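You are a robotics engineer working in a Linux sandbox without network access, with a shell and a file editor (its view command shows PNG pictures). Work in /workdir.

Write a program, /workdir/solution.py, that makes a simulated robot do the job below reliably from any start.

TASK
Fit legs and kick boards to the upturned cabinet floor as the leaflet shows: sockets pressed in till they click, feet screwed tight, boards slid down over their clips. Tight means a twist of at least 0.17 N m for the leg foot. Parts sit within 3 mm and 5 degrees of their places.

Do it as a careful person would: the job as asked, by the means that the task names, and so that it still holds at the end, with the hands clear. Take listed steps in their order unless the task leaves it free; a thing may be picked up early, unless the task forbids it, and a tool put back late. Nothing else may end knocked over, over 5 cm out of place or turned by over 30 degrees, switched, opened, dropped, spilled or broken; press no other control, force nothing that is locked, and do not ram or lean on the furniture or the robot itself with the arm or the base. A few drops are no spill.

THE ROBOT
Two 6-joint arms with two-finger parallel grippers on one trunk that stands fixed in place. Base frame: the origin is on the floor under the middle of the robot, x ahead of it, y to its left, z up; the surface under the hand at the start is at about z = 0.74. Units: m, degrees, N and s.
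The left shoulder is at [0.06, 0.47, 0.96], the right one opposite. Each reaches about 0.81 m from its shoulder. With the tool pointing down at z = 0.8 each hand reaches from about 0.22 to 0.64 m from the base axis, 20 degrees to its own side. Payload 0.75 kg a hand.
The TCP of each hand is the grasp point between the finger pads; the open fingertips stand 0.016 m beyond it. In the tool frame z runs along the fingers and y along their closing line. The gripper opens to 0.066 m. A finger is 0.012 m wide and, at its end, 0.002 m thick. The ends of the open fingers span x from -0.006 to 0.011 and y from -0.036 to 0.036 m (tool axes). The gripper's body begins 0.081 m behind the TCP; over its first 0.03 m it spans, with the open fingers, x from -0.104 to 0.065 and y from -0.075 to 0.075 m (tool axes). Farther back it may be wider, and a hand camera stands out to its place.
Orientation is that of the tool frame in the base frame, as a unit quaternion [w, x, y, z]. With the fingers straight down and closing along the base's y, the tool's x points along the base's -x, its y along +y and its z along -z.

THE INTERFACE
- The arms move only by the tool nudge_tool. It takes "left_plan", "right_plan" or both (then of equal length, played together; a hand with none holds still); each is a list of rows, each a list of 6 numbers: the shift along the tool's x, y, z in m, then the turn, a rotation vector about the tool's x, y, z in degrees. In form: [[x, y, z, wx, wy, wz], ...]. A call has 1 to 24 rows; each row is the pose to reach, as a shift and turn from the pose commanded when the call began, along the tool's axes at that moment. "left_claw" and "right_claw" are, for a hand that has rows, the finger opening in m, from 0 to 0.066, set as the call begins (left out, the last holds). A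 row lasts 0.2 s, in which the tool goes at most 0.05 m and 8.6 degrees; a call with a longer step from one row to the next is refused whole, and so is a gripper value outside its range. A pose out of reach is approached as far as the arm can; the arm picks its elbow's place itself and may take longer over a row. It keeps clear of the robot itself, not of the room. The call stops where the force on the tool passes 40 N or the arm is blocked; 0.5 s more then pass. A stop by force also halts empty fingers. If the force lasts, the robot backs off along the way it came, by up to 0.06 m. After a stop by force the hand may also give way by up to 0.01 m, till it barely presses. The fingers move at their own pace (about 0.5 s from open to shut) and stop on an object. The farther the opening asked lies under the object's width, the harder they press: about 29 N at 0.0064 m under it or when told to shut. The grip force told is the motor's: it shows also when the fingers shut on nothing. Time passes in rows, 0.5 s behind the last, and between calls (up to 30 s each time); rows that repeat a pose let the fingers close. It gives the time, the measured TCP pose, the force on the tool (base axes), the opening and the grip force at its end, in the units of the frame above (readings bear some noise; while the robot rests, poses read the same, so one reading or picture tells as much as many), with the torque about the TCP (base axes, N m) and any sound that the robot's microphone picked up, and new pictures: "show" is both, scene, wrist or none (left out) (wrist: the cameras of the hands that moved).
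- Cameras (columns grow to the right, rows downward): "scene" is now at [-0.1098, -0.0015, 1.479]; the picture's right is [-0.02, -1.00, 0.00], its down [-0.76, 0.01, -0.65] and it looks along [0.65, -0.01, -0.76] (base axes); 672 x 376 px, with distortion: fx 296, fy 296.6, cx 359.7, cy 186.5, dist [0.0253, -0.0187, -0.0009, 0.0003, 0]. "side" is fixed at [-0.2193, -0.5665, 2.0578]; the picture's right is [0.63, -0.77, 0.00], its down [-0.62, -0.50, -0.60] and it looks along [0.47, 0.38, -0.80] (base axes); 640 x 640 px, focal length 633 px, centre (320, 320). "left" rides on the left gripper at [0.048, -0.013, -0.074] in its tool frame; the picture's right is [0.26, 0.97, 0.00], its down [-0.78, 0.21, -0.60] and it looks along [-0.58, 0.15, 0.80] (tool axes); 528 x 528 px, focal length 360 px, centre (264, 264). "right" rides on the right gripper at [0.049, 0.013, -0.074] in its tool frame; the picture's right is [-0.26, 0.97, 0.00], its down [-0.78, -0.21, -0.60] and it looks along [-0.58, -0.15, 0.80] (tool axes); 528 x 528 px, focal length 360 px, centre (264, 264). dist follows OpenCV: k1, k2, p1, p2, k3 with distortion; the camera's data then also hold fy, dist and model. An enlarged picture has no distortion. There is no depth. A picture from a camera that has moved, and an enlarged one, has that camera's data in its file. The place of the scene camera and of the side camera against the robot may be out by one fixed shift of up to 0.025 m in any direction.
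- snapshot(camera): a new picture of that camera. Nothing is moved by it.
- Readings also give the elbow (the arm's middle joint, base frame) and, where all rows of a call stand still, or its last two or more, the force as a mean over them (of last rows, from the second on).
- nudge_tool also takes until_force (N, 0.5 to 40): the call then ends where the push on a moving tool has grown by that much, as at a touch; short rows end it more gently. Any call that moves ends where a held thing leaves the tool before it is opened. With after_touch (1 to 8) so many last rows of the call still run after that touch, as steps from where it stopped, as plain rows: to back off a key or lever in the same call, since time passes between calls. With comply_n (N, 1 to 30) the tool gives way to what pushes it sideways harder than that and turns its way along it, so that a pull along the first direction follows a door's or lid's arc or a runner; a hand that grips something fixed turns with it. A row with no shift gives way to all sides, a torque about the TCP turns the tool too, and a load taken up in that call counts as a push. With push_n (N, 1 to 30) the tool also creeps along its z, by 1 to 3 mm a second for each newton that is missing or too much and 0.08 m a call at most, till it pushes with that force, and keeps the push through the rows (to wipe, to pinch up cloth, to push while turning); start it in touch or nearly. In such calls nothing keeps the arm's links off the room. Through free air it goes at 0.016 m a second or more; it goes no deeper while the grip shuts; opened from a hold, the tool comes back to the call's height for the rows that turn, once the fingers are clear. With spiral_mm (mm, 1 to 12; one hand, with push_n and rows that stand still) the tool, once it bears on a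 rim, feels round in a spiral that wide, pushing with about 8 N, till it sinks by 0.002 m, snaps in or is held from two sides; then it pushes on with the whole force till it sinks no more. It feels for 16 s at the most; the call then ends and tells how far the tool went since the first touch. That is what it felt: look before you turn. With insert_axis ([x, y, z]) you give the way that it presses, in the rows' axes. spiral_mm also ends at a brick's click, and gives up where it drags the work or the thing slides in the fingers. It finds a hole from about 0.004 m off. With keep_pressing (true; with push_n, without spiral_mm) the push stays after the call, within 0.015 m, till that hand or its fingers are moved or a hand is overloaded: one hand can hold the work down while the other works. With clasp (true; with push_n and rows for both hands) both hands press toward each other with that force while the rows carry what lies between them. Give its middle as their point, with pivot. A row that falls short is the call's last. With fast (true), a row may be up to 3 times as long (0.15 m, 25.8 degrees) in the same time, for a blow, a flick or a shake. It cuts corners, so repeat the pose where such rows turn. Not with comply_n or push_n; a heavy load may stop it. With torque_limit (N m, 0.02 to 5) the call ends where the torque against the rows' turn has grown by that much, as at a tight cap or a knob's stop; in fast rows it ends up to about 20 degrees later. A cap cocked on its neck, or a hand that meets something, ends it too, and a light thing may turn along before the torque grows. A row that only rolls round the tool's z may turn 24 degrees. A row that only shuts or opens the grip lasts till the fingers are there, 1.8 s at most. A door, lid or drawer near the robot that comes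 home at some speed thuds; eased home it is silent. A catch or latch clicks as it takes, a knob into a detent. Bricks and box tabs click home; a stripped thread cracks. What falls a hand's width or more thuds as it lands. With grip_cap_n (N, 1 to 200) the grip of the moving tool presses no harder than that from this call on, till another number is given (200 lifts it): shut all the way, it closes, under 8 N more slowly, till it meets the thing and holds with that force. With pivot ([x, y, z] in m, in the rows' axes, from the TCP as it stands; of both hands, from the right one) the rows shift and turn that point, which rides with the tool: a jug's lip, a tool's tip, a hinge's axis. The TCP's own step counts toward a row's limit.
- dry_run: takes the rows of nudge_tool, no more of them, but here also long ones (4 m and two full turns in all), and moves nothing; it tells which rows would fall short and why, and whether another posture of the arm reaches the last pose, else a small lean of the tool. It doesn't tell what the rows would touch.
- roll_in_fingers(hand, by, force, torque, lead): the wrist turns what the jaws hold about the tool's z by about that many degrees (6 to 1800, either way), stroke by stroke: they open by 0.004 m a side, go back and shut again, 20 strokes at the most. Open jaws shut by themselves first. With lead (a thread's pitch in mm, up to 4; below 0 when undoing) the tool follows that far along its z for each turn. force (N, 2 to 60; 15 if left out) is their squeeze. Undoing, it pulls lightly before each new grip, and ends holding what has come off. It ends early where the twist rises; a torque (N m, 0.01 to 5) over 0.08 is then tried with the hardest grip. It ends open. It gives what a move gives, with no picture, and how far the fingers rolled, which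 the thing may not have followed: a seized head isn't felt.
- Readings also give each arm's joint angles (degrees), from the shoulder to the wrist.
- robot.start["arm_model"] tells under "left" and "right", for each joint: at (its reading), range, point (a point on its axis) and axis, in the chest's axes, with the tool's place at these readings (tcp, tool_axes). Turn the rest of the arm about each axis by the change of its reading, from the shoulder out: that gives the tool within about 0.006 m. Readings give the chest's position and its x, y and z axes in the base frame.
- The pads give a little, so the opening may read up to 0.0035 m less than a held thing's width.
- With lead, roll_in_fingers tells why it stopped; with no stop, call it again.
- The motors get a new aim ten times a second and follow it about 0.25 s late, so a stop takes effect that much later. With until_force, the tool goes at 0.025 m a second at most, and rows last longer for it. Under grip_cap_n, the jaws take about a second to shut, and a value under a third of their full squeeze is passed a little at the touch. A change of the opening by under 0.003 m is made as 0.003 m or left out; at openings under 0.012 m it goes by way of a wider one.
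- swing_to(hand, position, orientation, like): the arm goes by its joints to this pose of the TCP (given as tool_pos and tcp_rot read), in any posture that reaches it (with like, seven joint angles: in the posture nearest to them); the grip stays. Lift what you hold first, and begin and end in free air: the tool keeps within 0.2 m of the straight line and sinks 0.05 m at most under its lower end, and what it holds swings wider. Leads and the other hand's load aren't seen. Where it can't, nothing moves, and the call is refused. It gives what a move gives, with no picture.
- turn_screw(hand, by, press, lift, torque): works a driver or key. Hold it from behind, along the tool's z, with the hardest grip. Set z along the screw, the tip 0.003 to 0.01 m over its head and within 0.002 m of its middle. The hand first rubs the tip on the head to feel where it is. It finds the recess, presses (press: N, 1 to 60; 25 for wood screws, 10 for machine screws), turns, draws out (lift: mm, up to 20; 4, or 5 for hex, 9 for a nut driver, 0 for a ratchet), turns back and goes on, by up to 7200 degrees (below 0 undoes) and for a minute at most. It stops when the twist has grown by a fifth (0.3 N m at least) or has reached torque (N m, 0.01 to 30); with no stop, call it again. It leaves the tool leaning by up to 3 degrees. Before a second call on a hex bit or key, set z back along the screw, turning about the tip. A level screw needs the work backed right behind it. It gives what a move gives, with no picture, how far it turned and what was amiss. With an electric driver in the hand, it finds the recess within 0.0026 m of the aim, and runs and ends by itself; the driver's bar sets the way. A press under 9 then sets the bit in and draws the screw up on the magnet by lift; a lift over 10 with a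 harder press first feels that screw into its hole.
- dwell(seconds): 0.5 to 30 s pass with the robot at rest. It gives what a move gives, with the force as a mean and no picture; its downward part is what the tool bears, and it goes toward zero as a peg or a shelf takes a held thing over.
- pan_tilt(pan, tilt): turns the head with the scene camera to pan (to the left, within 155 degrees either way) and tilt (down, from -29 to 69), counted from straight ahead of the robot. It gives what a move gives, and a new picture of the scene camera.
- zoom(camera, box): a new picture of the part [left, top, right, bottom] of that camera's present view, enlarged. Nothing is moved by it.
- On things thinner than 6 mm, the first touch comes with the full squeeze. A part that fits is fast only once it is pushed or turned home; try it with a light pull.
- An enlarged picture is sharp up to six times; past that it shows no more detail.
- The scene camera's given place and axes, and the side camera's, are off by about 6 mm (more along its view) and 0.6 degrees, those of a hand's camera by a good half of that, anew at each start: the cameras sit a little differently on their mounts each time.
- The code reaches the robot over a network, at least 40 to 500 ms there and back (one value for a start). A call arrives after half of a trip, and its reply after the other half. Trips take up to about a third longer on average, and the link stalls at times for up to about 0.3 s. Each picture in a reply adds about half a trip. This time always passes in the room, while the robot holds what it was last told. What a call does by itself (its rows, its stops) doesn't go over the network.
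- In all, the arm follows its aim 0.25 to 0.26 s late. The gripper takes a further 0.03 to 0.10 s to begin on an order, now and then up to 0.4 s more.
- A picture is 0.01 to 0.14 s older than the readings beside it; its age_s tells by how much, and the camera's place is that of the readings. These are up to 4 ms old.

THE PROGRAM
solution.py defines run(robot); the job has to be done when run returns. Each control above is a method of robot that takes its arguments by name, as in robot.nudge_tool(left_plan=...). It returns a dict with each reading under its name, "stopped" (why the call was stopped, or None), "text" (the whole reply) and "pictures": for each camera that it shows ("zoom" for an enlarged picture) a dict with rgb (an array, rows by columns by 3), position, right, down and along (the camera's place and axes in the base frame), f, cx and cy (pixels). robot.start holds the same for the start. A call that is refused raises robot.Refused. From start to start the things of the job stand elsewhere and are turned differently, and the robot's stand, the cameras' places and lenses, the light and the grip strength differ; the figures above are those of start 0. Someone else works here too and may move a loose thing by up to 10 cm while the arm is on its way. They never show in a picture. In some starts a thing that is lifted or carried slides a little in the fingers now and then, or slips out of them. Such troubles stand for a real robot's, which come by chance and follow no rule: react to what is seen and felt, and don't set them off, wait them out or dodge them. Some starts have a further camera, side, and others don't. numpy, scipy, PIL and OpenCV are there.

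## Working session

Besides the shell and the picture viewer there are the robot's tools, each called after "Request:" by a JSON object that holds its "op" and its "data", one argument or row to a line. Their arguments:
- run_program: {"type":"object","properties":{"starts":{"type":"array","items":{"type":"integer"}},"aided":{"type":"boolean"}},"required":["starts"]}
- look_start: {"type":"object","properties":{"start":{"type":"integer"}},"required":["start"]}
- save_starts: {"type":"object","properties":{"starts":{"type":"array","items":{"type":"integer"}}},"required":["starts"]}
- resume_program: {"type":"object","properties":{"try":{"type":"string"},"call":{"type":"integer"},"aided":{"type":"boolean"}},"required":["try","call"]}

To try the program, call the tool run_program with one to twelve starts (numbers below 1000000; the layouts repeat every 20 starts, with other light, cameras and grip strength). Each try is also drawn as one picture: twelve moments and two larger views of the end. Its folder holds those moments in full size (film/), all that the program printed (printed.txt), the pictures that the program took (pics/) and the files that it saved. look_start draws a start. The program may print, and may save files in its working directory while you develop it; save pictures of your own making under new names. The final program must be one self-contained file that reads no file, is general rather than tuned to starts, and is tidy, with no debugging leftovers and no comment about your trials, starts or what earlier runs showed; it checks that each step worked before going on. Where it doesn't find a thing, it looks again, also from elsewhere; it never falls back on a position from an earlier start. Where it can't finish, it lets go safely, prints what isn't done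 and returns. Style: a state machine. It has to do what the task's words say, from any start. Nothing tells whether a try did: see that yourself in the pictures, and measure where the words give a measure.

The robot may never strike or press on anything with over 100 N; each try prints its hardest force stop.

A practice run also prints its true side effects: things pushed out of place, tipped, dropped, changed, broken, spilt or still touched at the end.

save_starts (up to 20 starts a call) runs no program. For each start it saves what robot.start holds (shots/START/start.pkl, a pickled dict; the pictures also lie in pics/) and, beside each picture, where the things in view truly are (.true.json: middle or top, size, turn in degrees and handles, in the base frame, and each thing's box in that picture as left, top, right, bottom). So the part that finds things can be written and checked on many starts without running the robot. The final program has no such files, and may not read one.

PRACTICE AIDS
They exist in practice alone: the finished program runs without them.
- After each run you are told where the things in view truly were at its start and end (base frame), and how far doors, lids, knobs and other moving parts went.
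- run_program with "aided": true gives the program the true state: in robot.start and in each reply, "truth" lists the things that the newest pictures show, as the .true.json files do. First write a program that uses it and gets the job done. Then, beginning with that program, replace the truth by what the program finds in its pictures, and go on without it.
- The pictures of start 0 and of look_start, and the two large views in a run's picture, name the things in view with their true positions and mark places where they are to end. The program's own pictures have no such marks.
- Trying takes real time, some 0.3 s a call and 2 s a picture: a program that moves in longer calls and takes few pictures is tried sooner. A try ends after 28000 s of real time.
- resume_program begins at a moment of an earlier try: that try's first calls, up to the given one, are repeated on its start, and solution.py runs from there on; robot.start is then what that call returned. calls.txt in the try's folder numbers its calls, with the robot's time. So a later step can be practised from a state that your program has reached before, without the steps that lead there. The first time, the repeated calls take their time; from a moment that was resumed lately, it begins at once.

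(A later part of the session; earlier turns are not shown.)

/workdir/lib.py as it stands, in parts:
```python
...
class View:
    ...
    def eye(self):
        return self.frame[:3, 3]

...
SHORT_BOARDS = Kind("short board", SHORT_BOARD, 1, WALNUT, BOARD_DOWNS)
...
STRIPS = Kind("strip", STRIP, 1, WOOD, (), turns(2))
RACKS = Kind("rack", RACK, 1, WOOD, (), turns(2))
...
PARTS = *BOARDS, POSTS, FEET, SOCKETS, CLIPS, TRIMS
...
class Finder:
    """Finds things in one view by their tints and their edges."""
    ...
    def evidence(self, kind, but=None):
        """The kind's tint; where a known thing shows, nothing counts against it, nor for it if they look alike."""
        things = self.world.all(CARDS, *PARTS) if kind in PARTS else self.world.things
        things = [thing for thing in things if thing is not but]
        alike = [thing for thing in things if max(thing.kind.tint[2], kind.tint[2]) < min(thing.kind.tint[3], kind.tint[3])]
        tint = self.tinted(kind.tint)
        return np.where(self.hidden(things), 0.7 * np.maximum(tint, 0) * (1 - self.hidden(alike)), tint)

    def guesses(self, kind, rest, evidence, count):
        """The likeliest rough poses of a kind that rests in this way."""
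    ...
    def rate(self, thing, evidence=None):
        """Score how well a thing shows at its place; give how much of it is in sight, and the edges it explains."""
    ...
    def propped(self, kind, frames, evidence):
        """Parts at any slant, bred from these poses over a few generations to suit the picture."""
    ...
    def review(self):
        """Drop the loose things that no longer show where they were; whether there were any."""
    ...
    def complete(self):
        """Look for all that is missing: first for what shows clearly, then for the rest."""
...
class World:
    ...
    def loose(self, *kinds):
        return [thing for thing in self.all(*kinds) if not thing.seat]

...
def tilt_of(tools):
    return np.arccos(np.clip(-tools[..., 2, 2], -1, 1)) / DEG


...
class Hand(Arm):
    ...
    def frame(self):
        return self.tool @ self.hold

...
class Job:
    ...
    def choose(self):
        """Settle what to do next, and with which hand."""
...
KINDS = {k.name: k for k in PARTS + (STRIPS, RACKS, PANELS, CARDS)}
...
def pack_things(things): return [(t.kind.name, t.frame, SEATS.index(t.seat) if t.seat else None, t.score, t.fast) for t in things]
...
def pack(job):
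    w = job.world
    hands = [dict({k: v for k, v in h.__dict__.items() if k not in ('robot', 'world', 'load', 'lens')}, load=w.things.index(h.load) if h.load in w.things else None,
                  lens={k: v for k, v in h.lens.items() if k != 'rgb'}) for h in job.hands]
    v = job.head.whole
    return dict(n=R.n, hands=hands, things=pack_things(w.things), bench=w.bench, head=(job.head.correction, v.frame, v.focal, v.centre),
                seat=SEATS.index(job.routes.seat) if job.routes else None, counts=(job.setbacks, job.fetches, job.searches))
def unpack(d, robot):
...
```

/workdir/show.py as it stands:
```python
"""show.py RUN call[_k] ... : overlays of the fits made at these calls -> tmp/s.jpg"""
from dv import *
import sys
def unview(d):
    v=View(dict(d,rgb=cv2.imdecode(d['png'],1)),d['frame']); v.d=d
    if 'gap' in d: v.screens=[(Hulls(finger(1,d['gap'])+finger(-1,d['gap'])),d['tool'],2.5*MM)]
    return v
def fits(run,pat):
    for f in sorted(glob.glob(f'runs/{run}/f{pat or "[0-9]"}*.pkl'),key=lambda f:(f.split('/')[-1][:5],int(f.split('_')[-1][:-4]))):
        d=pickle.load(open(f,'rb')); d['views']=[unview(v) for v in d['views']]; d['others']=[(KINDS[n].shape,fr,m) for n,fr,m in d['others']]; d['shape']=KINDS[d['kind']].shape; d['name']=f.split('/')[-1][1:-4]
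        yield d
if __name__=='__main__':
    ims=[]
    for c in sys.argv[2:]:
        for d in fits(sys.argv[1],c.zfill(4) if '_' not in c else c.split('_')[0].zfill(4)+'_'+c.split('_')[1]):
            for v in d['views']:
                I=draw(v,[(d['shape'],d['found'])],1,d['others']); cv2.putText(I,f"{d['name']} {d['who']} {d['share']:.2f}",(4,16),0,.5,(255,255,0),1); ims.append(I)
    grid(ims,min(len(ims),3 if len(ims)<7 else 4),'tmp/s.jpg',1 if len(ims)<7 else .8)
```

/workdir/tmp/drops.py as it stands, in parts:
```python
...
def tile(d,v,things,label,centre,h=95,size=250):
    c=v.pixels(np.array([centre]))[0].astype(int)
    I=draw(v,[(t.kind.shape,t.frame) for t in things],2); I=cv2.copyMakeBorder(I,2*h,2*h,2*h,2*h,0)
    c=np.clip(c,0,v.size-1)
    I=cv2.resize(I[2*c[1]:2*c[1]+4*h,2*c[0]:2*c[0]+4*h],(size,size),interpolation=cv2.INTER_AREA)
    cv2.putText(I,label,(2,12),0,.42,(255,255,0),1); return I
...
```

```bash
cd /workdir && cat tmp/ovs.py; echo ----; cat tmp/drops.py; echo ----; cat tmp/dtest.py; echo ----; cat dev_rec.py; echo; cat exp18.py; cat build.py; cat tmp/ed.py
```

```text
"""ovs.py RUN ovcall statecall x y [half]: crop of an overview with the things drawn"""
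import sys; sys.path.insert(0,'/workdir')
from show import *
run,ov,st,x,y=sys.argv[1],*map(int,sys.argv[2:6]); h=int(sys.argv[6]) if len(sys.argv)>6 else 170
v=unview(pickle.load(open(f'runs/{run}/ov{ov:04d}.pkl','rb')))
T=unpack_things(pickle.load(open(f'runs/{run}/s{st:04d}.pkl','rb'))['things'])
c=v.pixels(np.array([[x/1e3,y/1e3,.76]]))[0].astype(int)
I=draw(v,[(t.kind.shape,t.frame) for t in T if t.kind is not CARDS],2)
J=draw(v,[],2)
s=np.s_[max(0,2*(c[1]-h)):2*(c[1]+h),max(0,2*(c[0]-h)):2*(c[0]+h)]
print(v.rgb.shape, v.focal)
cv2.imwrite('tmp/o.jpg',np.hstack([J[s],I[s]])[...,::-1])
----
import sys; sys.path.insert(0,'/workdir')
from show import *
NAME={'socket':'leg socket','post':'leg post','clip':'kick board clip','foot':'leg foot','corner trim':'corner trim','long board':'long kick board','short board':'short kick board'}
def mkworld(d):
    T=unpack_things(d['things']); W=World(T[0].frame); W.things+=T[1:]; W.bench=d['bench']; return W
def cases():
    for f in sorted(glob.glob('runs/033_start*/d*.pkl'),key=lambda f:(int(f.split('start')[1].split('/')[0]),f)):
        d=pickle.load(open(f,'rb')); d['id']=f.split('start')[1].replace('/d0','-')[:-4]; yield d
def tile(d,v,things,label,centre,h=95,size=250):
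    c=v.pixels(np.array([centre]))[0].astype(int)
    I=draw(v,[(t.kind.shape,t.frame) for t in things],2); I=cv2.copyMakeBorder(I,2*h,2*h,2*h,2*h,0)
    c=np.clip(c,0,v.size-1)
    I=cv2.resize(I[2*c[1]:2*c[1]+4*h,2*c[0]:2*c[0]+4*h],(size,size),interpolation=cv2.INTER_AREA)
    cv2.putText(I,label,(2,12),0,.42,(255,255,0),1); return I
if __name__=='__main__':
    ims=[]
    for d in cases():
        v=unview(d['view']); B=mkworld(d['before']); A=mkworld(d['after'])
        new=[t for t in A.things if t.kind.name==d['kind'] and not any(np.allclose(t.frame,b.frame) for b in B.things)]
        ims.append(tile(d,v,new,f"{d['id']} {d['kind'][:5]} "+' '.join(f'{t.score:.2f}' for t in new),new[0].middle if new else [*d['place'][:2],.76],95 if 'board' in d['kind'] or not new else 55))
    print(len(ims)); grid(ims[:42],7,'tmp/s.jpg',1); grid(ims[42:],7,'tmp/o.jpg',1)
----
import sys; sys.path.insert(0,'/workdir'); sys.path.insert(0,'/workdir/tmp')
import os; os.environ['OMP_NUM_THREADS']=os.environ['OPENBLAS_NUM_THREADS']='1'
from drops import *
import time, multiprocessing as mp
cv2.setNumThreads(1)
def one(d):
    v=unview(d['view']); W=mkworld(d['before']); W.failures=[1]; old=list(W.things); t0=time.time(); K=KINDS[d['kind']]
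    counts={k:k.count for k in PARTS}
    for k in PARTS: k.count=len(W.all(k))+(k is K)
    f=Finder(v,W); f.review(); f.complete()
    for k in PARTS: k.count=counts[k]
    new=[t for t in W.things if t.kind is K and t not in old]
    tr=[np.array(t['centre']) for t in d['truth'] or [] if t['name']==NAME[d['kind']]]
    err=[min([np.linalg.norm(t.middle-c)*1e3 for c in tr],default=-1) for t in new]
    label=f"{d['id']} {d['kind'][:5]} "+' '.join(f'{t.score:.2f} e{e:.0f}' for t,e in zip(new,err))
    return tile(d,v,new,label,new[0].middle if new else [*d['place'][:2],.76],150 if 'board' in d['kind'] else 95 if not new else 60), label+f' {time.time()-t0:.0f}s', (d['id'],pack_things(W.things),[W.things.index(t) for t in new])
HARD='0-083 0-120 0-149 0-187 0-204 0-221 2-083 2-136 2-153 2-210 2-227 3-140 3-161 3-195 5-099 5-155 5-193 5-213 7-118 7-135 7-152 7-187 9-084 9-101 9-138 9-189 11-087 12-084 12-119 12-156 12-217 16-118 18-082 18-137 18-193'.split()
if __name__=='__main__':
    ids=sys.argv[1:] or HARD
    C=[d for d in cases() if d['id'] in ids or ids==['all']]
    with mp.Pool(min(os.cpu_count(),8)) as p: R=p.map(one,C,1)
    print('; '.join(r[1] for r in R)); grid([r[0] for r in R[:42]],7,'tmp/s.jpg',1)
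    if len(R)>42: grid([r[0] for r in R[42:]],7,'tmp/o.jpg',1)
    pickle.dump([r[2] for r in R],open('tmp/dfound.pkl','wb'))
----
import resource as _rs, pickle as _pk, time as _tm, traceback as _tb, base64 as _b64, sys as _sys, builtins as _bi
np.set_printoptions(precision=2, suppress=True, linewidth=170)
KINDS = {k.name: k for k in PARTS + (STRIPS, RACKS, PANELS, CARDS)}
SHAPES = {id(k.shape): k.name for k in KINDS.values()}
RESUME = None
R = None
class Recorder:
    def __init__(s, robot, first=0):
        global R; R = s
        s._r = robot; s.start = robot.start; s.Refused = robot.Refused; s.log = []; s.n = first; s.t0 = _tm.time(); s.out = open('o.txt', 'w'); s.hands = []; s.time = 0; s.spent = 0; s.fits = []; s.stroke = None
    def __getattr__(s, name):
        f = getattr(s._r, name)
        def call(**k):
            t = _tm.time(); r = f(**k); s.n += 1; s.time = r.get('time_s', s.time); s.spent += _tm.time() - t
            s.log.append(dict(n=s.n, name=name, args=k, reply={a: b for a, b in r.items() if a not in ('pictures', 'text')}, aims=[h.aim for h in s.hands]))
            if r.get('heard') or r.get('stopped'): s.say('   !!', name, r.get('heard'), r.get('stopped'))
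            return r
        return call
    def say(s, *a):
        _bi.print(f'[{s.n}]', *a, file=s.out, flush=True)
    def save(s, **more):
        _pk.dump(dict(log=s.log, **more), open('log.pkl', 'wb'))
def mmdeg(T): return pose_step(T) * np.repeat([1e3, 1 / DEG], 3)
def base_diff(a, b): return np.r_[(b[:3, 3] - a[:3, 3]) * 1e3, pose_step(b @ inverse(a))[3:] / DEG]
def extra(r): return [l for l in r['text'].split('\n') if not l.startswith(('left_', 'right_', 'chest', 'head', 'time', 'left joints', 'right joints'))]
def pack_things(things): return [(t.kind.name, t.frame, SEATS.index(t.seat) if t.seat else None, t.score, t.fast) for t in things]
def unpack_things(rows): return [Thing(KINDS[n], f, None if s is None else SEATS[s], **dict(zip(('score', 'fast'), more))) for n, f, s, *more in rows]
def pack(job):
    w = job.world
    hands = [dict({k: v for k, v in h.__dict__.items() if k not in ('robot', 'world', 'load', 'lens')}, load=w.things.index(h.load) if h.load in w.things else None,
                  lens={k: v for k, v in h.lens.items() if k != 'rgb'}) for h in job.hands]
    v = job.head.whole
    return dict(n=R.n, hands=hands, things=pack_things(w.things), bench=w.bench, head=(job.head.correction, v.frame, v.focal, v.centre),
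                seat=SEATS.index(job.routes.seat) if job.routes else None, counts=(job.setbacks, job.fetches, job.searches))
def unpack(d, robot):
    real = Hand.__init__; Hand.__init__ = lambda *a: None
    job = Job(robot); Hand.__init__ = real
    things = unpack_things(d['things']); w = job.world = World(things[0].frame); w.things += things[1:]; w.bench = d['bench']
    for h, s in zip(job.hands, d['hands']):
        h.parked = False; h.wanted = s['aim']
        h.__dict__.update(s); h.robot, h.world, h.load = robot, w, None if s['load'] is None else w.things[s['load']]
        if not h.load: h.hold, h.nose = np.eye(4), PAD
        h.lens = dict(h.lens, rgb=np.zeros((528, 528, 3), np.uint8))
    job.head = Head.__new__(Head); c, f, focal, centre = d['head']; job.head.robot, job.head.correction = robot, c
    job.head.whole = View(dict(rgb=np.zeros((376, 672, 3), np.uint8), f=focal, cx=centre[0] + .5, cy=centre[1] + .5), f)
    job.routes = None if d['seat'] is None else Routes(w, job.hands, SEATS[d['seat']])
    job.setbacks, job.fetches, job.searches = d.get('counts', (0, 0, 0))
    return job
def pack_view(v):
    return dict(png=cv2.imencode('.png', v.rgb)[1], frame=v.frame, f=v.focal, cx=v.centre[0] + .5, cy=v.centre[1] + .5, **getattr(v, 'meta', {}))
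def wrap(owner, name, before=None, after=None):
    real = getattr(owner, name, None)
    if real is None: return
    def call(*a, **k):
        if before: before(*a, **k)
        r = real(*a, **k)
        if after: after(r, *a, **k)
        return r
    setattr(owner, name, call)
def instrument():
    real_locate, real_fit, count = locate, fit_shape, itertools.count()
    R.pending = []
    def record(who, shape, start, r, free, view, others):
        R.pending.append(dict(who=who, kind=SHAPES[id(shape)], start=start, found=r[0], share=r[1], free=free, view=view, others=[(SHAPES[id(s)], f, m) for s, f, m in others]))
    def loc(shape, view, frames, shifts, free, others=(), *a, **k):
        r = real_locate(shape, view, frames, shifts, free, others, *a, **k)
        record(_sys._getframe(1).f_code.co_name, shape, frames[len(frames) // 2], r, free, view, others); return r
    def fit(shape, frame, view, free=LEVEL, blurs=(1.5, 0.8, 0.5, 0.3), others=(), *a, **k):
        r = real_fit(shape, frame, view, free, blurs, others, *a, **k)
        if _sys._getframe(1).f_code.co_name == 'find_floor': R.floor_share = r[1]
        return r
    globals()['locate'], globals()['fit_shape'] = loc, fit
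    def said(*a):
        if a and str(a[0]).startswith('Setback') and not isinstance(_sys.exc_info()[1], Trouble): R.say(_tb.format_exc())
        shares(); R.say('>>>', *a); _bi.print(*a) if not str(a[0]).startswith('Setback') else None
    globals()['print'] = said
    def shares(final=None):
        if not R.pending: return ''
        best = max(R.pending, key=lambda d: d['share'])
        if final is not None: best = min(R.pending, key=lambda d: np.abs(d['found'] - final).sum())
        R.pending = []
        _pk.dump(dict({k: v for k, v in best.items() if k != 'view'}, views=[pack_view(best['view'])]), open(f'f{R.n:04d}_{next(count)}.pkl', 'wb'))
        return f"{best['share']:.2f}"
    def meta(v, h, *a, **k): v.meta = dict(tool=h.tool, gap=h.opening)
    wrap(Arm, 'look', after=meta)
    def keep_overview(v, *a, **k): _pk.dump(pack_view(v), open(f'ov{R.n:04d}.pkl', 'wb'))
    wrap(Head, 'overview', after=keep_overview)
    def state(job, *a, **k): _pk.dump(pack(job), open(f's{R.n:04d}.pkl', 'wb'))
    def chosen(r, job):
        p = job.pick; clock = f't={R.time:.0f} real={_tm.time() - R.t0:.0f}/{R.spent:.0f} mem={_rs.getrusage(0).ru_maxrss >> 10}'; R.save(last=pack(job))
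        if r == job.fetch: R.say(f'== {p.thing.kind.name} #{SEATS.index(job.routes.seat)} {p.arm.side} at', (p.thing.middle * 1e3).round(), f'tilt {tilt_of(p.thing.frame @ p.approach):.0f} cost {p.cost:.1f}', clock)
        else: R.say('==', r.__name__, clock)
    def overdue(job):
        if _tm.time() - R.t0 > REAL_CAP and job.setbacks < MOST_SETBACKS: R.say('>>> OVERDUE'); job.fetches = MOST_FETCHES; job.doubted = None
    wrap(Job, 'choose', state, chosen); wrap(Job, 'deliver', state); wrap(Job, 'choose', overdue)
    def trouble(job):
        if _tm.time() - R.t0 > REAL_CAP: job.setbacks += 6
    wrap(Job, 'recover', trouble)
    def seen0(h, t): R.was = t.frame
    wrap(Hand, 'sight', seen0, lambda r, h, t: R.say('  seen', base_diff(R.was, t.frame).round(1), shares(t.frame)))
    def hold0(h, *a, **k): R.was = h.hold
    wrap(Hand, 'measure_load', hold0, lambda r, h, *a, **k: R.say('  in hand', base_diff(R.was, h.hold), f'gap {h.opening * 1e3:.1f}', shares(h.load.frame)))
    wrap(Hand, 'measure_guide', None, lambda r, h, g, m: R.say('  guide', g.kind.name, ((apply(r, m[None])[0] - m) * 1e3).round(1), (pose_step(r)[3:] / DEG).round(1), shares()))
    wrap(Hand, 'gauge', None, lambda r, h, t, *a: R.say(f'  gauge {t.kind.name} {r * 1e3:.1f}', shares()))
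    wrap(Hand, 'turn_wheel', None, lambda r, h, tools, sq: R.say(f'  wheel n={len(tools)} sq={sq} twist {r:.2f}', (h.offset(tools[0]) * np.repeat([1e3, 1 / DEG], 3)).round(1)))
    wrap(Hand, 'screw', lambda h, f, sweep: R.say(f'  screw #{SEATS.index(f.seat)} {h.side} sweep {len(sweep) * SWEEP_STEP} tilt {tilt_of(sweep[0]):.0f}'))
    wrap(Hand, 'tamp', lambda h, t, tool: (setattr(R, 'entry', tool), R.say(f'  tamp #{SEATS.index(t.seat)} {h.side} tilt {tilt_of(tool):.0f}')))
    wrap(Hand, 'set_down', lambda h, f: (setattr(R, 'entry', None), R.say('  set down at', (f[:3, 3] * 1e3).round())))
    wrap(Hand, 'take', lambda *a: setattr(R, 'entry', None))
    def seat1(r, h, seat): e = R.entry = r[0]; t = e @ inverse(h.hold); R.say('  entry', base_diff(raised(h.world.floor @ seat.frame, seat.depth), e)[[0, 1, 2, 5]], f'tilt {tilt_of(t):.0f}', (h.solve(t) / DEG).round())
    wrap(Hand, 'probe', lambda h, e, *a, **k: setattr(R, 'entry', e)); wrap(Hand, 'thread_rails', lambda *a: setattr(R, 'entry', None), lambda e, *a: setattr(R, 'entry', e))
    wrap(Hand, 'survey_seat', after=seat1)
    def stroke0(h, tool, heights, way=-1, force=0.0, *a, **k): R.stroke = (R.entry if getattr(R, 'entry', None) is not None else tool, heights[-1], force if h.load or force else -1)
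    wrap(Hand, 'stroke', stroke0)
    def sent(r, h, *a, **k):
        if R.stroke:
            tool, height, force = R.stroke
            R.say(f'    to {height * 1e3:.1f} F{force:.0f}:' if force >= 0 else '    free', (h.offset(tool) * np.repeat([1e3, 1 / DEG], 3)).round(1), h.force.round())
        R.stroke = None
    wrap(Arm, 'send', after=sent)
    wrap(Hand, 'park', lambda h: setattr(R, 'entry', None) if not h.parked else None)
    def rev0(f): R.was = list(f.world.things)
    wrap(Finder, 'review', rev0, lambda r, f: r and R.say('  GONE', [(t.kind.name, (t.middle[:2] * 1e3).round().tolist(), round(t.score, 2)) for t in R.was if t not in f.world.things]))
    wrap(Finder, 'complete', rev0, lambda r, f: R.say('  NEW', [(t.kind.name[:6], *(t.middle[:2] * 1e3).round().astype(int).tolist(), round(float(t.score), 2), 'up' if t.kind.upright(t.frame) else 'LYING') for t in f.world.things if t not in R.was and (len(R.was) > 1 or t.score < .5)], 'missing', [k.name for k in PARTS if f.world.missing(k)]))
    def judged(r, f, t):
        seat = SEATS[16 + (*BOARDS, TRIMS).index(t.kind)]; m = pose(t.kind.shape.middle)
        R.say('  judge', t.kind.name, mmdeg(inverse(f.world.home(seat) @ m) @ t.frame @ m)[[0, 1, 2, 5]].round(1), f'seat {t.seat is not None} fast {t.fast} askew {t.askew}')
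        _pk.dump(pack_view(f.view), open(f'z{R.n:04d}.pkl', 'wb'))
        if t.kind is TRIMS and FORCE_SHIFT and not t.tries: t.askew = True
    wrap(Finder, 'judge', None, judged)
    wrap(Hand, 'lower', lambda h, s, e: setattr(R, 'entry', e))
    wrap(Hand, 'settle', lambda h, g: (setattr(R, 'entry', g), R.say('  settle')))
    real_bore = by_bore
    def bore(frame, *a):
        r = real_bore(frame, *a)
        if r is not frame: R.say('  >>> FLIPPED')
        return r
    globals()['by_bore'] = bore
    wrap(Hand, 'touch_boards', lambda h, e: setattr(R, 'entry', leaning(e, 0, 0)), lambda r, h, e: R.say(f'  touch {(r - e)[2, 3] * 1e3:.1f}'))
    wrap(Hand, 'spread_boards', lambda h, e, p: setattr(R, 'entry', leaning(e, 0, 0)), lambda r, h, e, p: (R.say(f'  spread {p} {r}', (h.joints / DEG).round()), _pk.dump(pack_view(h.look()), open(f'h{R.n:04d}.pkl', 'wb'))))
    wrap(Hand, 'hook_trim', None, lambda r, h, e, p: R.say('  hooked', r is not None, (h.offset(e) * np.repeat([1e3, 1 / DEG], 3)).round(1), h.force.round()))
    wrap(World, 'move_floor', lambda w, f: R.say('  floor', base_diff(w.floor, f)[[0, 1, 5]], f'{R.floor_share:.2f}'))
def begin(robot):
    d = _pk.loads(_b64.b64decode(RESUME)) if RESUME else None
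    robot = Recorder(robot, d['n'] if d else 0); instrument()
    job = unpack(d, robot) if d else Job(robot); robot.hands = job.hands
    return robot, job
def resume_state(job):
    hand = next((h for h in job.hands if h.load), None)
    if not hand: return job.choose
    grip = inverse(hand.hold); r = job.routes
    k = np.abs(r.twins[:, None] @ r.grips - grip).sum((2, 3)).min(0).argmin()
    hand.load.origin = hand.load.frame
    job.pick = Pick(0, hand.load, hand, grip, grip, k, hand.width, hand.width + .01)
    return job.deliver
MOST_SETBACKS = 22
FORCE_SHIFT = False
REAL_CAP = 7200
def main(robot, job):
    job.run(resume_state(job) if RESUME else job.calibrate)
def run(robot):
    robot, job = begin(robot)
    try: main(robot, job)
    except Exception: robot.say(_tb.format_exc()); _bi.print(_tb.format_exc()[-300:])
    robot.say(f'END t={robot.time:.0f} real={_tm.time() - robot.t0:.0f}/{robot.spent:.0f}'); robot.save(last=pack(job) if job.world else None)

def drop_one(robot, job, kind, rng, skip):
    w = job.world
    things = [t for t in w.loose(kind) if t not in skip]
    routes = Routes(w, job.hands, w.foreseen(kind)[1])
    picks = [p for p in routes.picks(things) if p.cost < 8]
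    if not picks: return None
    pick = min(picks, key=lambda p: p.cost + 2 * rng.random()); hand = pick.arm
    job.clear_for(hand)
    if not hand.approach(pick): return None
    hand.take(pick); hand.lift()
    obstacles = w.all(RACKS, RACKS, STRIPS, PANELS) + [t for t in w.loose(*BOARDS) if t is not pick.thing] + w.all(RACKS)
    for k in range(300):
        o = obstacles[rng.integers(len(obstacles))] if k < 200 else w.things[rng.integers(len(w.things))]
        p = apply(o.frame, o.kind.shape.points)[rng.integers(len(o.kind.shape.points))]
        place = np.r_[p[:2] + rng.normal(0, .012 + .25 * kind.shape.radius, 2), rng.uniform(.885, .93)]
        if not (w.bench[0, 0] + .09 < place[0] < .62): continue
        mid = apply(hand.frame, kind.shape.middle[None])[0]
        frame = pose(place) @ turn('z', rng.uniform(-60, 60)) @ turn('y', rng.uniform(-20, 20)) @ turn('x', rng.uniform(-15, 15)) @ pose(-mid) @ hand.frame
        tool = frame @ inverse(hand.hold)
        if strain(hand, tool) < 6 and hand.room(hand.solve(tool)[None])[0] > .004: break
    hand.travel(hand.solve(tool))
    thing = hand.unload(); hand.grasp(OPEN); w.things.remove(thing); job.clear_for()
    R.say('>>> DROPPED', kind.name, (place * 1e3).round())
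    return place

def main(robot, job):
    job.calibrate(); job.survey()
    w = job.world; rng = np.random.default_rng(int(abs(w.floor[0, 3]) * 1e8) % 10000); skip = []
    order = [FEET, POSTS, CLIPS, SOCKETS, TRIMS, FEET, SHORT_BOARDS, POSTS, LONG_BOARDS]
    for kind in [order[k] for k in rng.permutation(len(order))]:
        if _tm.time() - R.t0 > 1150: break
        try:
            place = drop_one(robot, job, kind, rng, skip)
            if place is None: continue
            before = pack(job); old = list(w.things)
            view = job.head.overview(w.bench, 2, 3); truth = robot.log[-1]['reply'].get('truth')
            zoom = job.head.look(np.array([[*place[:2], .77]]), .16)
            finder = Finder(view, w); finder.review(); finder.complete()
            skip += [t for t in w.things if t not in old]
            _pk.dump(dict(kind=kind.name, place=place, before=before, after=pack(job), view=pack_view(view), zoom=pack_view(zoom), truth=robot.log[-1]['reply'].get('truth')), open(f'd{R.n:04d}.pkl', 'wb'))
        except (Trouble, ValueError) as e:
            print('Setback:', e)
            for h in job.hands:
                if not h.parked:
                    h.withdraw()
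                    if h.load: h.abandon()
            job.survey()
"""python3 build.py                     -> solution.py (final)
   python3 build.py dev [exp.py] [runs/X/sNNNN.pkl] -> with recorder, extra files, a state to resume from
   python3 build.py lib                 -> lib.py (for offline work)"""
import base64, glob, sys
text = '\n\n'.join(open(f).read().strip('\n') + '\n' for f in sorted(glob.glob('/workdir/src/p*.py')))
dev = '\n\n' + open('/workdir/dev_rec.py').read()
open('/workdir/lib.py', 'w').write(text + dev)
if sys.argv[1:] != ['lib']:
    if sys.argv[1:]:
        text += dev
    for f in sys.argv[2:]:
        text += '\n\n' + (open(f).read() if f.endswith('.py') else f'RESUME = {base64.b64encode(open(f, "rb").read())!r}\n')
    compile(text, 'solution.py', 'exec')
    open('/workdir/solution.py', 'w').write(text)
def sub(path, old, new, count=1):
    s=open(path).read(); assert s.count(old)>=1, (path, old); assert count!=1 or s.count(old)==1,(path,old,s.count(old)); open(path,'w').write(s.replace(old,new))
p1,p2,p3,p4,p5,p6,p7,p8,p9=[f'/workdir/src/{n}.py' for n in ('p1_base','p2_shapes','p3_vision','p4_arm','p5_calib','p6_things','p7_plan','p8_skills','p9_job')]
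dev='/workdir/dev_rec.py'
```

```bash
cd /workdir && cat plan.py; grep -n "Setback\|Not done" runs/032_start58/o.txt runs/032_start60/o.txt | head -60; ls runs/032_start58 | grep ov | tr '\n' ' '; ls runs/032_start60 | grep ov | tr '\n' ' '
```

```text
"""offline kinematic run of the whole Job with perfect perception"""
from det import *
import lib, traceback
class Fake:
    start=pickle.load(open('/workdir/shots/0/start.pkl','rb'))
    class Refused(Exception): pass
LOG=[]
class FakeHand(Hand):
    pad=0; rows=0; calls=0; rise=0
    def send(s,aims,claw=None,**k):
        rows=s.rows_to(aims,3 if k.get('fast') else 1); FakeHand.rows+=len(rows); FakeHand.calls+=1+len(rows)//24
        s.aim=aims[-1]; q=s.aim-s.lead(s.aim,s.sense); s.joints=s.aim-s.lead(q,s.sense)
        if claw is not None: s.opening=max(min(claw,OPEN),s.pad)
    def follow(s,path,claw=None,extra=0.):
        if len(path)>8 and s.travelling:
            c=np.array([s.joints,*path]); p=np.linspace(c[:-1],c[1:],6).reshape(-1,6); r=s.room(p).min()
            if r<2*MM: LOG.append(f'[room {r*1e3:.0f}]')
        Hand.follow(s,path,claw,extra)
    travelling=False
    def travel(s,*a):
        s.travelling=True
        try: Hand.travel(s,*a)
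        finally: s.travelling=False
    def swing(s,j): s.aim=j+s.lead(j,0); s.joints=j; s.sense=np.zeros(6)
    def sight(s,t): pass
    def take(s,p):
        s.pad=p.width-.6*MM; Hand.take(s,p); s.pad=0
    def measure_load(s): s.load.frame=s.tool@s.hold
    def reseat(s,p): LOG.append(f'reseat-{p.thing.kind.name[:2]}{p.arm.side[0]}{tilt_of(p.thing.frame@p.approach):.0f}c{p.cost:.1f}w{p.width*1e3:.0f}o{p.opening*1e3:.0f}'); Hand.reseat(s,p)
    def check_load(s): pass
    def measure_guide(s,g,m): return np.eye(4)
    def clicked(s): return True
    def yield_to(s,*a,**k): return 0
    def set_down(s,f): LOG.append('down'); Hand.set_down(s,f)
    def gauge(s,t,*a):
        h=s.world.home(t.seat)
        if t.kind is FEET: t.frame=raised(h,max(t.frame[2,3]-h[2,3]-s.rise,0)); s.rise=0
        elif s.tamped: t.frame=h
        s.tamped=False
        return t.frame[2,3]-h[2,3]
    tamped=False
    def tamp(s,t,tool): LOG.append(f'tamp{s.side[0]}{tilt_of(tool):.0f}'); s.tamped=True; Hand.tamp(s,t,tool)
    def turn_wheel(s,tools,sq):
        Hand.turn_wheel(s,tools,sq); s.rise+=len(tools)*5/360*PITCH; return .4 if sq>10 else .1
    def screw(s,f,sw): LOG.append(f'sw{s.side[0]}{len(sw)*5}/{tilt_of(sw[0]):.0f}'); Hand.screw(s,f,sw)
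class FakeJob(Job):
    def check(s):
        s.fumbles=0
        for b in s.world.all(*BOARDS,TRIMS):
            if b.seat and b.fast and b.tries<1+(b.kind is TRIMS): b.askew=True
        s.clear_for(); return s.choose if s.setbacks<8 else None
    def survey(s): return None
    def fetch(s):
        p=s.pick; n=SEATS.index(s.routes.seat)
        if p.cost>4 or n>15 or s.routes.world is not s.world: LOG.append(f'{p.thing.kind.name[:2]}{n}{p.arm.side[0]}{tilt_of(p.thing.frame@p.approach):.0f}c{p.cost:.0f}')
        else: LOG.append(p.arm.side[0])
        return Job.fetch(s)
def said(*a):
    LOG.append('<<'+str(a[0])+'>>')
    if sys.exc_info()[1] is not None and not isinstance(sys.exc_info()[1],Trouble): LOG.append(traceback.format_exc())
lib.print=said; lib.by_bore=lambda f,*a:f
def make(s):
    V,c=L(s); W=world(s,c); j=FakeJob(Fake); j.hands=[FakeHand(Fake,d['side']) for d in c['arms']]; j.world=W
    for h,d in zip(j.hands,c['arms']): h.__dict__.update(d); h.world=W; h.swing(h.rest); h.parked=True
    return j
if __name__=='__main__':
    for s in map(int,sys.argv[1:]):
        LOG.clear(); FakeHand.rows=FakeHand.calls=0; t0=time.time(); j=make(s); j.run(j.choose)
        import resource; print(s,f'{time.time()-t0:.0f}s mem={resource.getrusage(0).ru_maxrss>>10} n={j.fetches} rows={FakeHand.rows} calls={FakeHand.calls}',' '.join(LOG),flush=True)
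runs/032_start58/o.txt:63:[148] >>> Setback: the floor was not made out past the socket.
runs/032_start58/o.txt:166:[264] >>> Setback: the socket would not go in.
runs/032_start58/o.txt:351:[501] >>> Setback: the right arm was stopped in row 12 (right hand): the held thing left the tool; the commanded pose is now the measured one.
runs/032_start58/o.txt:664:[1063] >>> Setback: the fingers did not close on the foot.
runs/032_start58/o.txt:738:[1219] >>> Setback: the right arm was stopped in row 13 (right hand): the held thing left the tool; the commanded pose is now the measured one.
runs/032_start58/o.txt:748:[1243] >>> Setback: no short board was found that a hand can fit.
runs/032_start58/o.txt:754:[1258] >>> Setback: no short board was found that a hand can fit.
runs/032_start58/o.txt:760:[1273] >>> Setback: no short board was found that a hand can fit.
runs/032_start58/o.txt:766:[1288] >>> Setback: no short board was found that a hand can fit.
runs/032_start58/o.txt:767:[1292] >>> Not done: 1 x short board, 1 x corner trim
runs/032_start60/o.txt:193:[351] >>> Setback: the fingers did not close on the clip.
runs/032_start60/o.txt:335:[604] >>> Setback: the right arm was stopped in row 1 (right hand): the held thing left the tool; the commanded pose is now the measured one.
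runs/032_start60/o.txt:434:[841] >>> Setback: the fingers did not close on the foot.
runs/032_start60/o.txt:437:[851] >>> Setback: a foot is not where it was.
runs/032_start60/o.txt:440:[864] >>> Setback: no foot was found that a hand can fit.
runs/032_start60/o.txt:443:[872] >>> Setback: no foot was found that a hand can fit.
runs/032_start60/o.txt:446:[880] >>> Setback: no foot was found that a hand can fit.
runs/032_start60/o.txt:449:[888] >>> Setback: no foot was found that a hand can fit.
runs/032_start60/o.txt:450:[888] >>> Not done: 1 x foot, 1 x long board, 1 x short board, 1 x corner trim
ov0065.pkl ov0088.pkl ov0107.pkl ov0162.pkl ov0164.pkl ov0277.pkl ov0279.pkl ov0396.pkl ov0419.pkl ov0446.pkl ov0473.pkl ov0492.pkl ov0507.pkl ov0513.pkl ov0521.pkl ov0585.pkl ov0615.pkl ov0643.pkl ov0670.pkl ov0700.pkl ov0720.pkl ov0748.pkl ov0774.pkl ov0796.pkl ov0868.pkl ov0891.pkl ov0975.pkl ov0999.pkl ov1057.pkl ov1069.pkl ov1075.pkl ov1099.pkl ov1173.pkl ov1210.pkl ov1225.pkl ov1232.pkl ov1240.pkl ov1249.pkl ov1256.pkl ov1264.pkl ov1271.pkl ov1279.pkl ov1286.pkl ov0065.pkl ov0087.pkl ov0106.pkl ov0141.pkl ov0167.pkl ov0187.pkl ov0214.pkl ov0240.pkl ov0267.pkl ov0290.pkl ov0316.pkl ov0343.pkl ov0358.pkl ov0364.pkl ov0404.pkl ov0425.pkl ov0451.pkl ov0472.pkl ov0502.pkl ov0526.pkl ov0594.pkl ov0610.pkl ov0616.pkl ov0629.pkl ov0635.pkl ov0665.pkl ov0749.pkl ov0773.pkl ov0831.pkl ov0848.pkl ov0858.pkl ov0864.pkl ov0866.pkl ov0872.pkl ov0874.pkl ov0880.pkl ov0882.pkl ov0888.pkl 
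```

```bash
cd /workdir && cat > tmp/rec.py <<'E'
"""rec.py RUN ov state kind: find the dropped thing again and plan"""
import sys; sys.path.insert(0,'/workdir'); sys.path.insert(0,'/workdir/tmp')
from drops import *
import lib, time
class Fake:
    start=pickle.load(open('/workdir/shots/0/start.pkl','rb'))
    class Refused(Exception): pass
def load(run,st): return unpack(pickle.load(open(f'runs/{run}/s{st:04d}.pkl','rb')),Fake)
if __name__=='__main__':
    run,ov,st,kind=sys.argv[1],int(sys.argv[2]),int(sys.argv[3]),KINDS[sys.argv[4]]
    j=load(run,st); W=j.world; v=unview(pickle.load(open(f'runs/{run}/ov{ov:04d}.pkl','rb')))
    W.things=[t for t in W.things if t.seat or t.kind is not kind]; W.failures=[(None,np.eye(4))]
    t0=time.time(); f=Finder(v,W); f.review(); f.complete(); print('find',time.time()-t0)
    for t in W.loose(kind): print(t.kind.name,t.middle*1e3,t.score,t.frame[2,:3])
    t=W.loose(kind)[0]
    cv2.imwrite('tmp/s.jpg',tile(None,v,[x for x in W.loose(*PARTS,RACKS,STRIPS)],'',t.middle,170,800)[...,::-1])
    pickle.dump(pack(j) if False else pack_things(W.things),open(f'tmp/rec_{run}.pkl','wb'))
    t0=time.time()
    try:
        r=j.choose(); p=j.pick; print(r.__name__,p.thing.kind.name,p.arm.side,p.cost,tilt_of(p.thing.frame@p.approach),p.width,p.opening)
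    except Trouble as e: print('trouble',e)
    print('choose',time.time()-t0)
E
python3 tmp/rec.py 032_start58 1232 1232 'short board'; cp tmp/s.jpg tmp/o.jpg; python3 tmp/rec.py 032_start60 864 864 foot; python3 -c "
import cv2,numpy as np
cv2.imwrite('tmp/s.jpg',np.hstack([cv2.imread('tmp/o.jpg'),cv2.imread('tmp/s.jpg')]))"
```

```text
find 11.06717824935913
short board [ 502.64 -319.78  801.61] 0.6061422538346233 [-0.51 -0.86 -0.09]
fetch short board right 7.642018866782092 70.72313212189249 0.016 0.02632861093715891
choose 13.50391435623169
find 2.949552297592163
foot [ 358.39 -340.73  757.64] 0.6844112084775442 [-0.87  0.17  0.47]
trouble no foot was found that a hand can fit
choose 65.38504791259766
```

View /workdir/tmp/s.jpg

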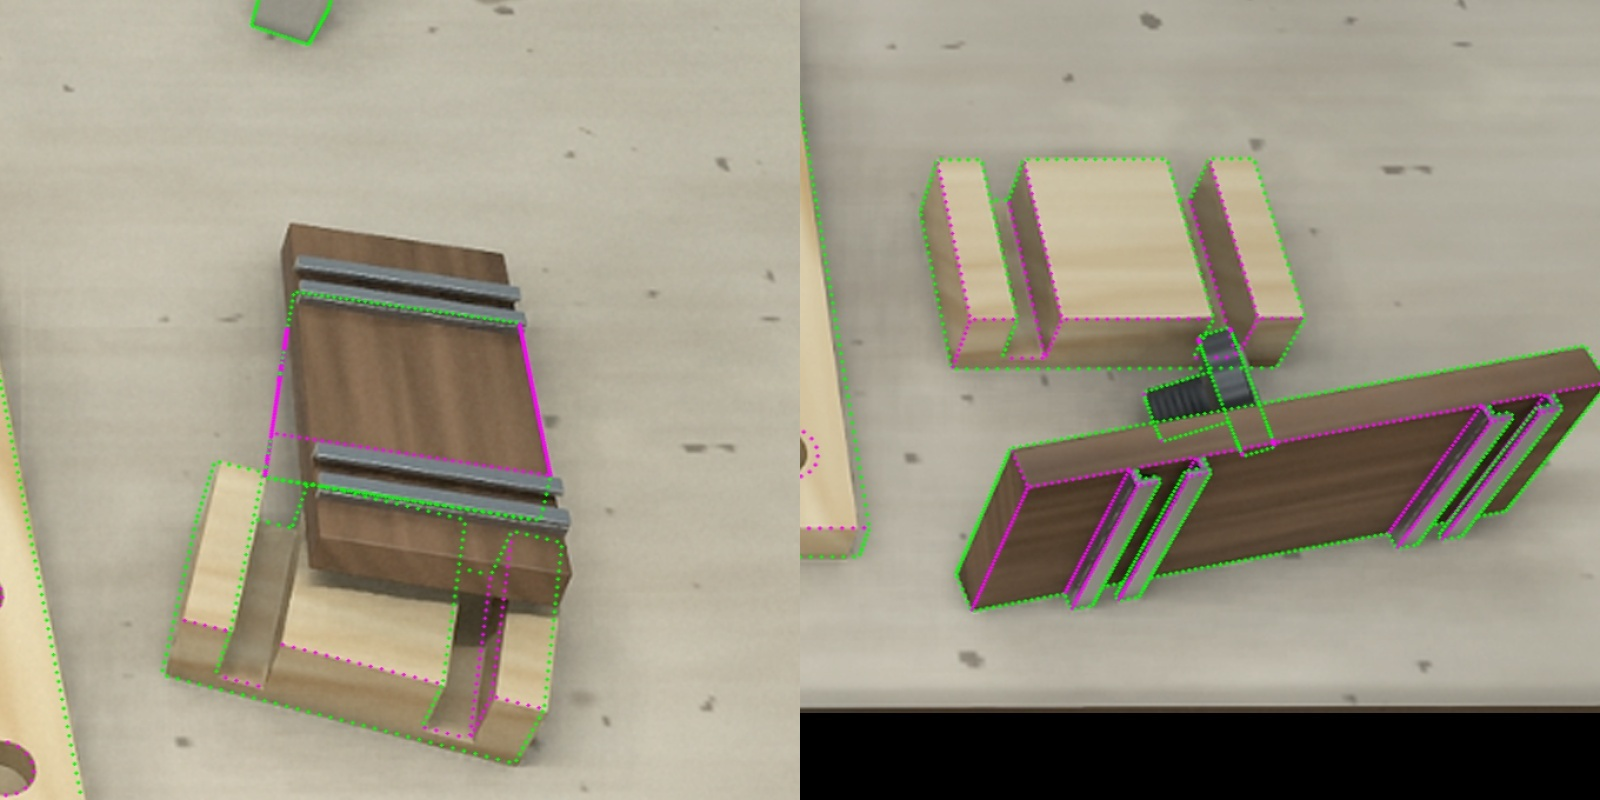

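```bash
cd /workdir && sed -n 95,255p src/p3_vision.py
```

```text
    return np.reshape(spots, (-1, 2))


def find_holes(view, least=11):
    """The camera's pose in the floor's frame, from the floor's sixteen holes; else None."""
    spots = dark_spots(view)
    if len(spots) < least:
        return None
    seen = view.on_level(spots, FLOOR_Z)[:, :2]
    pattern = HOLES[:, :2] @ axis_turn(2, np.arange(-21, 22, 3) * DEG)[:, :2, :2]
    guesses = (pattern[:, None] - pattern[:, :, None])[:, :, None] + seen[:, None]
    guesses = guesses.reshape(-1, len(HOLES), 2)
    misses = np.linalg.norm(guesses[:, :, None] - seen, axis=-1).min(2)
    for guess in guesses[np.argsort(np.minimum(misses, 14 * MM).sum(1))[:12]]:
        for limit in (13 * MM, 8 * MM, 5 * MM):
            distances = np.linalg.norm(guess[:, None] - seen, axis=-1)
            nearest, hit = distances.argmin(1), distances.min(1) < limit
            plane = np.c_[HOLES[:, :2], np.ones(len(HOLES))]
            guess = plane @ np.linalg.lstsq(plane[hit], seen[nearest[hit]])[0]
        if len(set(nearest[hit])) < least:
            continue
        flat = (spots[nearest[hit]] - view.centre) / view.focal
        _, spin, place = cv2.solvePnP(HOLES[hit], flat, np.eye(3), None, flags=cv2.SOLVEPNP_IPPE)
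        spin, place = cv2.solvePnPRefineLM(HOLES[hit], flat, np.eye(3), None, spin, place)
        floor = step_pose(np.r_[place.ravel(), spin.ravel()])
        local = apply(floor, HOLES[hit])
        if abs(local[:, :2] / local[:, 2:] - flat).max() * view.focal < 0.6:
            return inverse(floor)
    return None


class Trace:
    """A shape's edges in one view, each with the steps of colour that lie across it."""

    def __init__(self, view, shape, frame, reach, others=()):
        index, points, sideways, trust = shape.outline(apply(inverse(frame), view.eye[None])[0])
        seen = view.clear(apply(frame, points), others)
        self.view, self.index, self.points, self.trust = view, index[seen], points[seen], trust[seen]
        self.sight = seen.sum() / max(1, len(seen))
        if not seen.any():
            return
        world = apply(frame, self.points)
        self.pixels = view.pixels(world)
        ways = unit(view.pixels(world + MM * shape.tangents[self.index] @ frame[:3, :3].T) - self.pixels)
        self.normals = ways[:, ::-1] * [1, -1]
        across = ((view.pixels(world + MM * sideways[seen] @ frame[:3, :3].T) - self.pixels) * self.normals).sum(1)
        self.normals *= np.where(across < 0, -1, 1)[:, None]
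        self.scale = view.focal / np.median((world - view.eye) @ view.frame[:3, 2])
        steps = np.arange(-round(reach * self.scale) - 3, round(reach * self.scale) + 4)
        line = self.pixels[:, None] + steps[:, None] * self.normals[:, None]
        spread = max(1.0, 0.5 * MM * self.scale)
        profile = np.mean([view.sample(view.shades, line + k * spread * ways[:, None]) for k in (-1, 0, 1)], 0)
        slope = np.linalg.norm(profile[:, 2:] - profile[:, :-2], axis=-1) / 2
        before, here, after = slope[:, :-2], slope[:, 1:-1], slope[:, 2:]
        self.places = steps[2:-2] + np.clip((after - before) / np.maximum(4 * here - 2 * (before + after), 1e-6), -1, 1)
        self.strengths = (here > before) * (here >= after) * here ** 2 / (here ** 2 + 0.06 ** 2)

    def misses(self, frame):
        return ((self.view.pixels(apply(frame, self.points)) - self.pixels) * self.normals).sum(1)

    def pull(self, frame, blur):
        """For each edge point, the way in metres to the likeliest step, and its weight."""
        gaps = self.places - self.misses(frame)[:, None]
        likely = self.strengths * np.exp(-0.5 * (gaps / max(blur * self.scale, 0.7)) ** 2)
        best = np.arange(len(gaps)), likely.argmax(1)
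        return gaps[best] / self.scale, likely[best]


def edge_scores(view, shape, frame, shifts, coarse=MM, others=(), most=160):
    """How well the picture's edges suit a shape moved by each of these shifts."""
    index, points, _, trust = shape.outline(apply(inverse(frame), view.eye[None])[0])
    points = apply(frame, points)
    chosen = np.flatnonzero(view.clear(points, others))
    chosen = chosen[::len(chosen) // most + 1]
    if len(chosen) < 10:
        return np.zeros(len(shifts))
    points, trust = points[chosen], trust[chosen]
    ways = unit(view.pixels(points + MM * shape.tangents[index[chosen]] @ frame[:3, :3].T) - view.pixels(points))
    wanted = -np.c_[ways[:, 0] ** 2 - ways[:, 1] ** 2, 2 * ways.prod(1)] * trust[:, None] / trust.sum()
    shrink = max(1, round(coarse * view.focal / np.linalg.norm(points.mean(0) - view.eye)))
    local, moves = ((points - view.eye) @ view.frame[:3, :3]).astype(np.float32), shifts @ view.frame[:3, :3]
    local = local + moves.astype(np.float32)[:, None]
    pixels = local[..., :2] / local[..., 2:] * np.float32(view.focal / shrink) + np.float32((view.centre + 0.5) / shrink - 0.5)
    return view.sample(view.grain(shrink), pixels).reshape(len(shifts), -1) @ wanted.ravel()


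def disc(radius, step):
    """Level shifts on a grid within a radius."""
    ticks = np.arange(-(radius // step), radius // step + 1) * step
    shifts = np.array([[x, y, 0] for x in ticks for y in ticks])
    return shifts[np.linalg.norm(shifts, axis=1) <= radius]


def spun(frame, centre, spin):
    """A pose turned about a point by a turn given in the base's axes."""
    return pose(centre) @ spin @ pose(-centre) @ frame


def likely_poses(shape, view, frames, shifts, others=(), step=1.2 * MM):
    """Distinct poses from among these, each moved by each shift, the best suited and least moved first."""
    scores = np.array([edge_scores(view, shape, frame, shifts, step, others) for frame in frames])
    scores *= 1 - 0.05 * np.linalg.norm(shifts, axis=1) / abs(shifts).max()
    corners = apply(np.array(frames), shape.corners[::1 + len(shape.corners) // 8])
    while scores.max() > -np.inf:
        which, where = np.unravel_index(scores.argmax(), scores.shape)
        yield pose(shifts[where]) @ frames[which]
        moves = (corners - corners[which])[:, None] + (shifts - shifts[where])[:, None]
        scores[(moves ** 2).sum(-1).max(-1) < (3 * step) ** 2] = -np.inf


def turned(shape, frame, angles, axis=UP):
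    """A pose turned about the shape's middle by each of these angles in degrees."""
    centre = apply(frame, shape.middle[None])[0]
    return [spun(frame, centre, step_pose(np.r_[0, 0, 0, axis * angle * DEG])) for angle in angles]


def search_shape(shape, frame, view, radius, angles=(0,), others=(), step=1.2 * MM):
    """The best suited pose among level shifts and turns of a first guess."""
    return next(likely_poses(shape, view, turned(shape, frame, angles), disc(radius, step), others, step))


LEVEL = (0, 1, 5)
UPRIGHT = (0, 1, 2, 5)
FREE = (0, 1, 2, 3, 4, 5)


def fit_shape(shape, frame, view, free=LEVEL, blurs=(1.5, 0.8, 0.5, 0.3), others=(), slack=(5 * MM, 6 * DEG)):
    """Move a shape onto its edges in a view; give its pose and the share of edges found."""
    basis = np.eye(6)[list(free)]
    middle = pose(apply(frame, shape.middle[None])[0])
    stiffness = np.diag((0.3 * MM / (basis @ np.repeat(slack, 3))) ** 2)
    values, start, share = np.zeros(len(basis)), inverse(middle) @ frame, 0.0

    def moved(values):
        return middle @ step_pose(values @ basis) @ start

    for blur in np.array(blurs) * MM:
        trace = Trace(view, shape, moved(values), 2.5 * blur, others)
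        if len(trace.index) < 6:
            return frame, 0.0
        rates = np.array([trace.misses(moved(values + 1e-5 * step)) for step in np.eye(len(basis))]).T / (1e-5 * trace.scale)
        for _ in range(4):
            gaps, weights = trace.pull(moved(values), blur)
            weighted = rates.T * weights * trace.trust
            values = values + np.linalg.solve(weighted @ rates + stiffness, weighted @ gaps - stiffness @ values)
        share = np.average(weights, weights=trace.trust)
    return moved(values), share


def locate(shape, view, frames, shifts, free, others=(), tries=3, **options):
    """Fit a shape from its likeliest poses; give the best pose and its share of edges."""
    guesses = itertools.islice(likely_poses(shape, view, frames, shifts, others), tries)
    return max((fit_shape(shape, guess, view, free, others=others, **options) for guess in guesses), key=lambda fit: fit[1])


def fit_leaning(shape, frame, view, others=()):
    """Fit a shape that may lean, with its lowest corner kept at its height."""
    free = fit_shape(shape, frame, view, FREE, (2, 1.5, 1, 0.5), others)[0]
    drop = apply(frame, shape.corners)[:, 2].min() - apply(free, shape.corners)[:, 2].min()
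    ray = free[:3, 3] - view.eye
    return fit_shape(shape, pose(ray * drop / ray[2]) @ free, view, others=others)
```

```bash
cd /workdir && cat > tmp/rec2.py <<'E'
from rec import *
run='032_start58'; kind=SHORT_BOARDS
j=load(run,1232); W=j.world; v=unview(pickle.load(open(f'runs/{run}/ov1232.pkl','rb')))
W.things=[t for t in W.things if t.seat or t.kind is not kind]; W.failures=[(None,np.eye(4))]
f=Finder(v,W); ev=f.evidence(kind).astype(np.float32)
for rest in kind.rests:
    G=[g for g,_ in f.guesses(kind,rest,ev,5)]
    if not G: continue
    t0=time.time(); P=[(f.rate(t,ev)[1],t) for t in f.propped(kind,G,ev)]
    print(rest[2,:3],len(G),round(time.time()-t0,1))
    for s,t in sorted(P,key=lambda p:-p[0])[:3]: print('   ',round(s,3),round(t.score,2),t.middle*1e3,t.frame[2,:3])
E
PYTHONPATH=tmp python3 tmp/rec2.py
```

```text
Traceback (most recent call last):
  File "/workdir/tmp/rec2.py", line 1, in <module>
    from rec import *
  File "/workdir/tmp/rec.py", line 3, in <module>
    from drops import *
  File "/workdir/tmp/drops.py", line 2, in <module>
    from show import *
  File "/workdir/show.py", line 2, in <module>
    from dv import *
  File "/workdir/dv.py", line 1, in <module>
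    from lib import *
  File "/workdir/lib.py", line 15, in <module>
    import cv2
ModuleNotFoundError: No module named 'cv2'
```

```bash
cd /workdir && python3 tmp/rec2.py
```

```text
[0. 0. 1.] 5 4.6
    161.033 0.4 [ 507.32 -334.49  779.52] [-0.27  0.96 -0.02]
    105.929 0.49 [ 475.51 -300.5   844.7 ] [-0.82  0.53  0.23]
    64.409 0.34 [ 513.13 -336.22  776.06] [-0.23  0.97 -0.02]
[0. 1. 0.] 5 4.5
    176.341 0.64 [ 413.16 -296.63  837.27] [ 0.7   0.7  -0.15]
    125.987 0.54 [ 393.76 -285.08  861.27] [ 0.7   0.7  -0.13]
    103.431 0.49 [ 409.18 -302.35  837.53] [ 0.69  0.72 -0.11]
[ 0. -1.  0.] 5 4.0
    177.353 0.64 [ 495.03 -322.19  794.61] [-0.45 -0.89 -0.07]
    113.057 0.5 [ 502.81 -320.43  800.84] [-0.5  -0.86 -0.06]
    111.45 0.49 [ 493.61 -326.33  784.77] [-0.36 -0.93 -0.06]
[-0.  0. -1.] 5 4.8
    210.681 0.72 [ 415.1  -257.18  881.73] [ 0.73 -0.28 -0.63]
    208.314 0.71 [ 416.86 -257.77  880.41] [ 0.72 -0.28 -0.63]
    207.795 0.71 [ 417.28 -257.95  879.98] [ 0.72 -0.28 -0.63]
```

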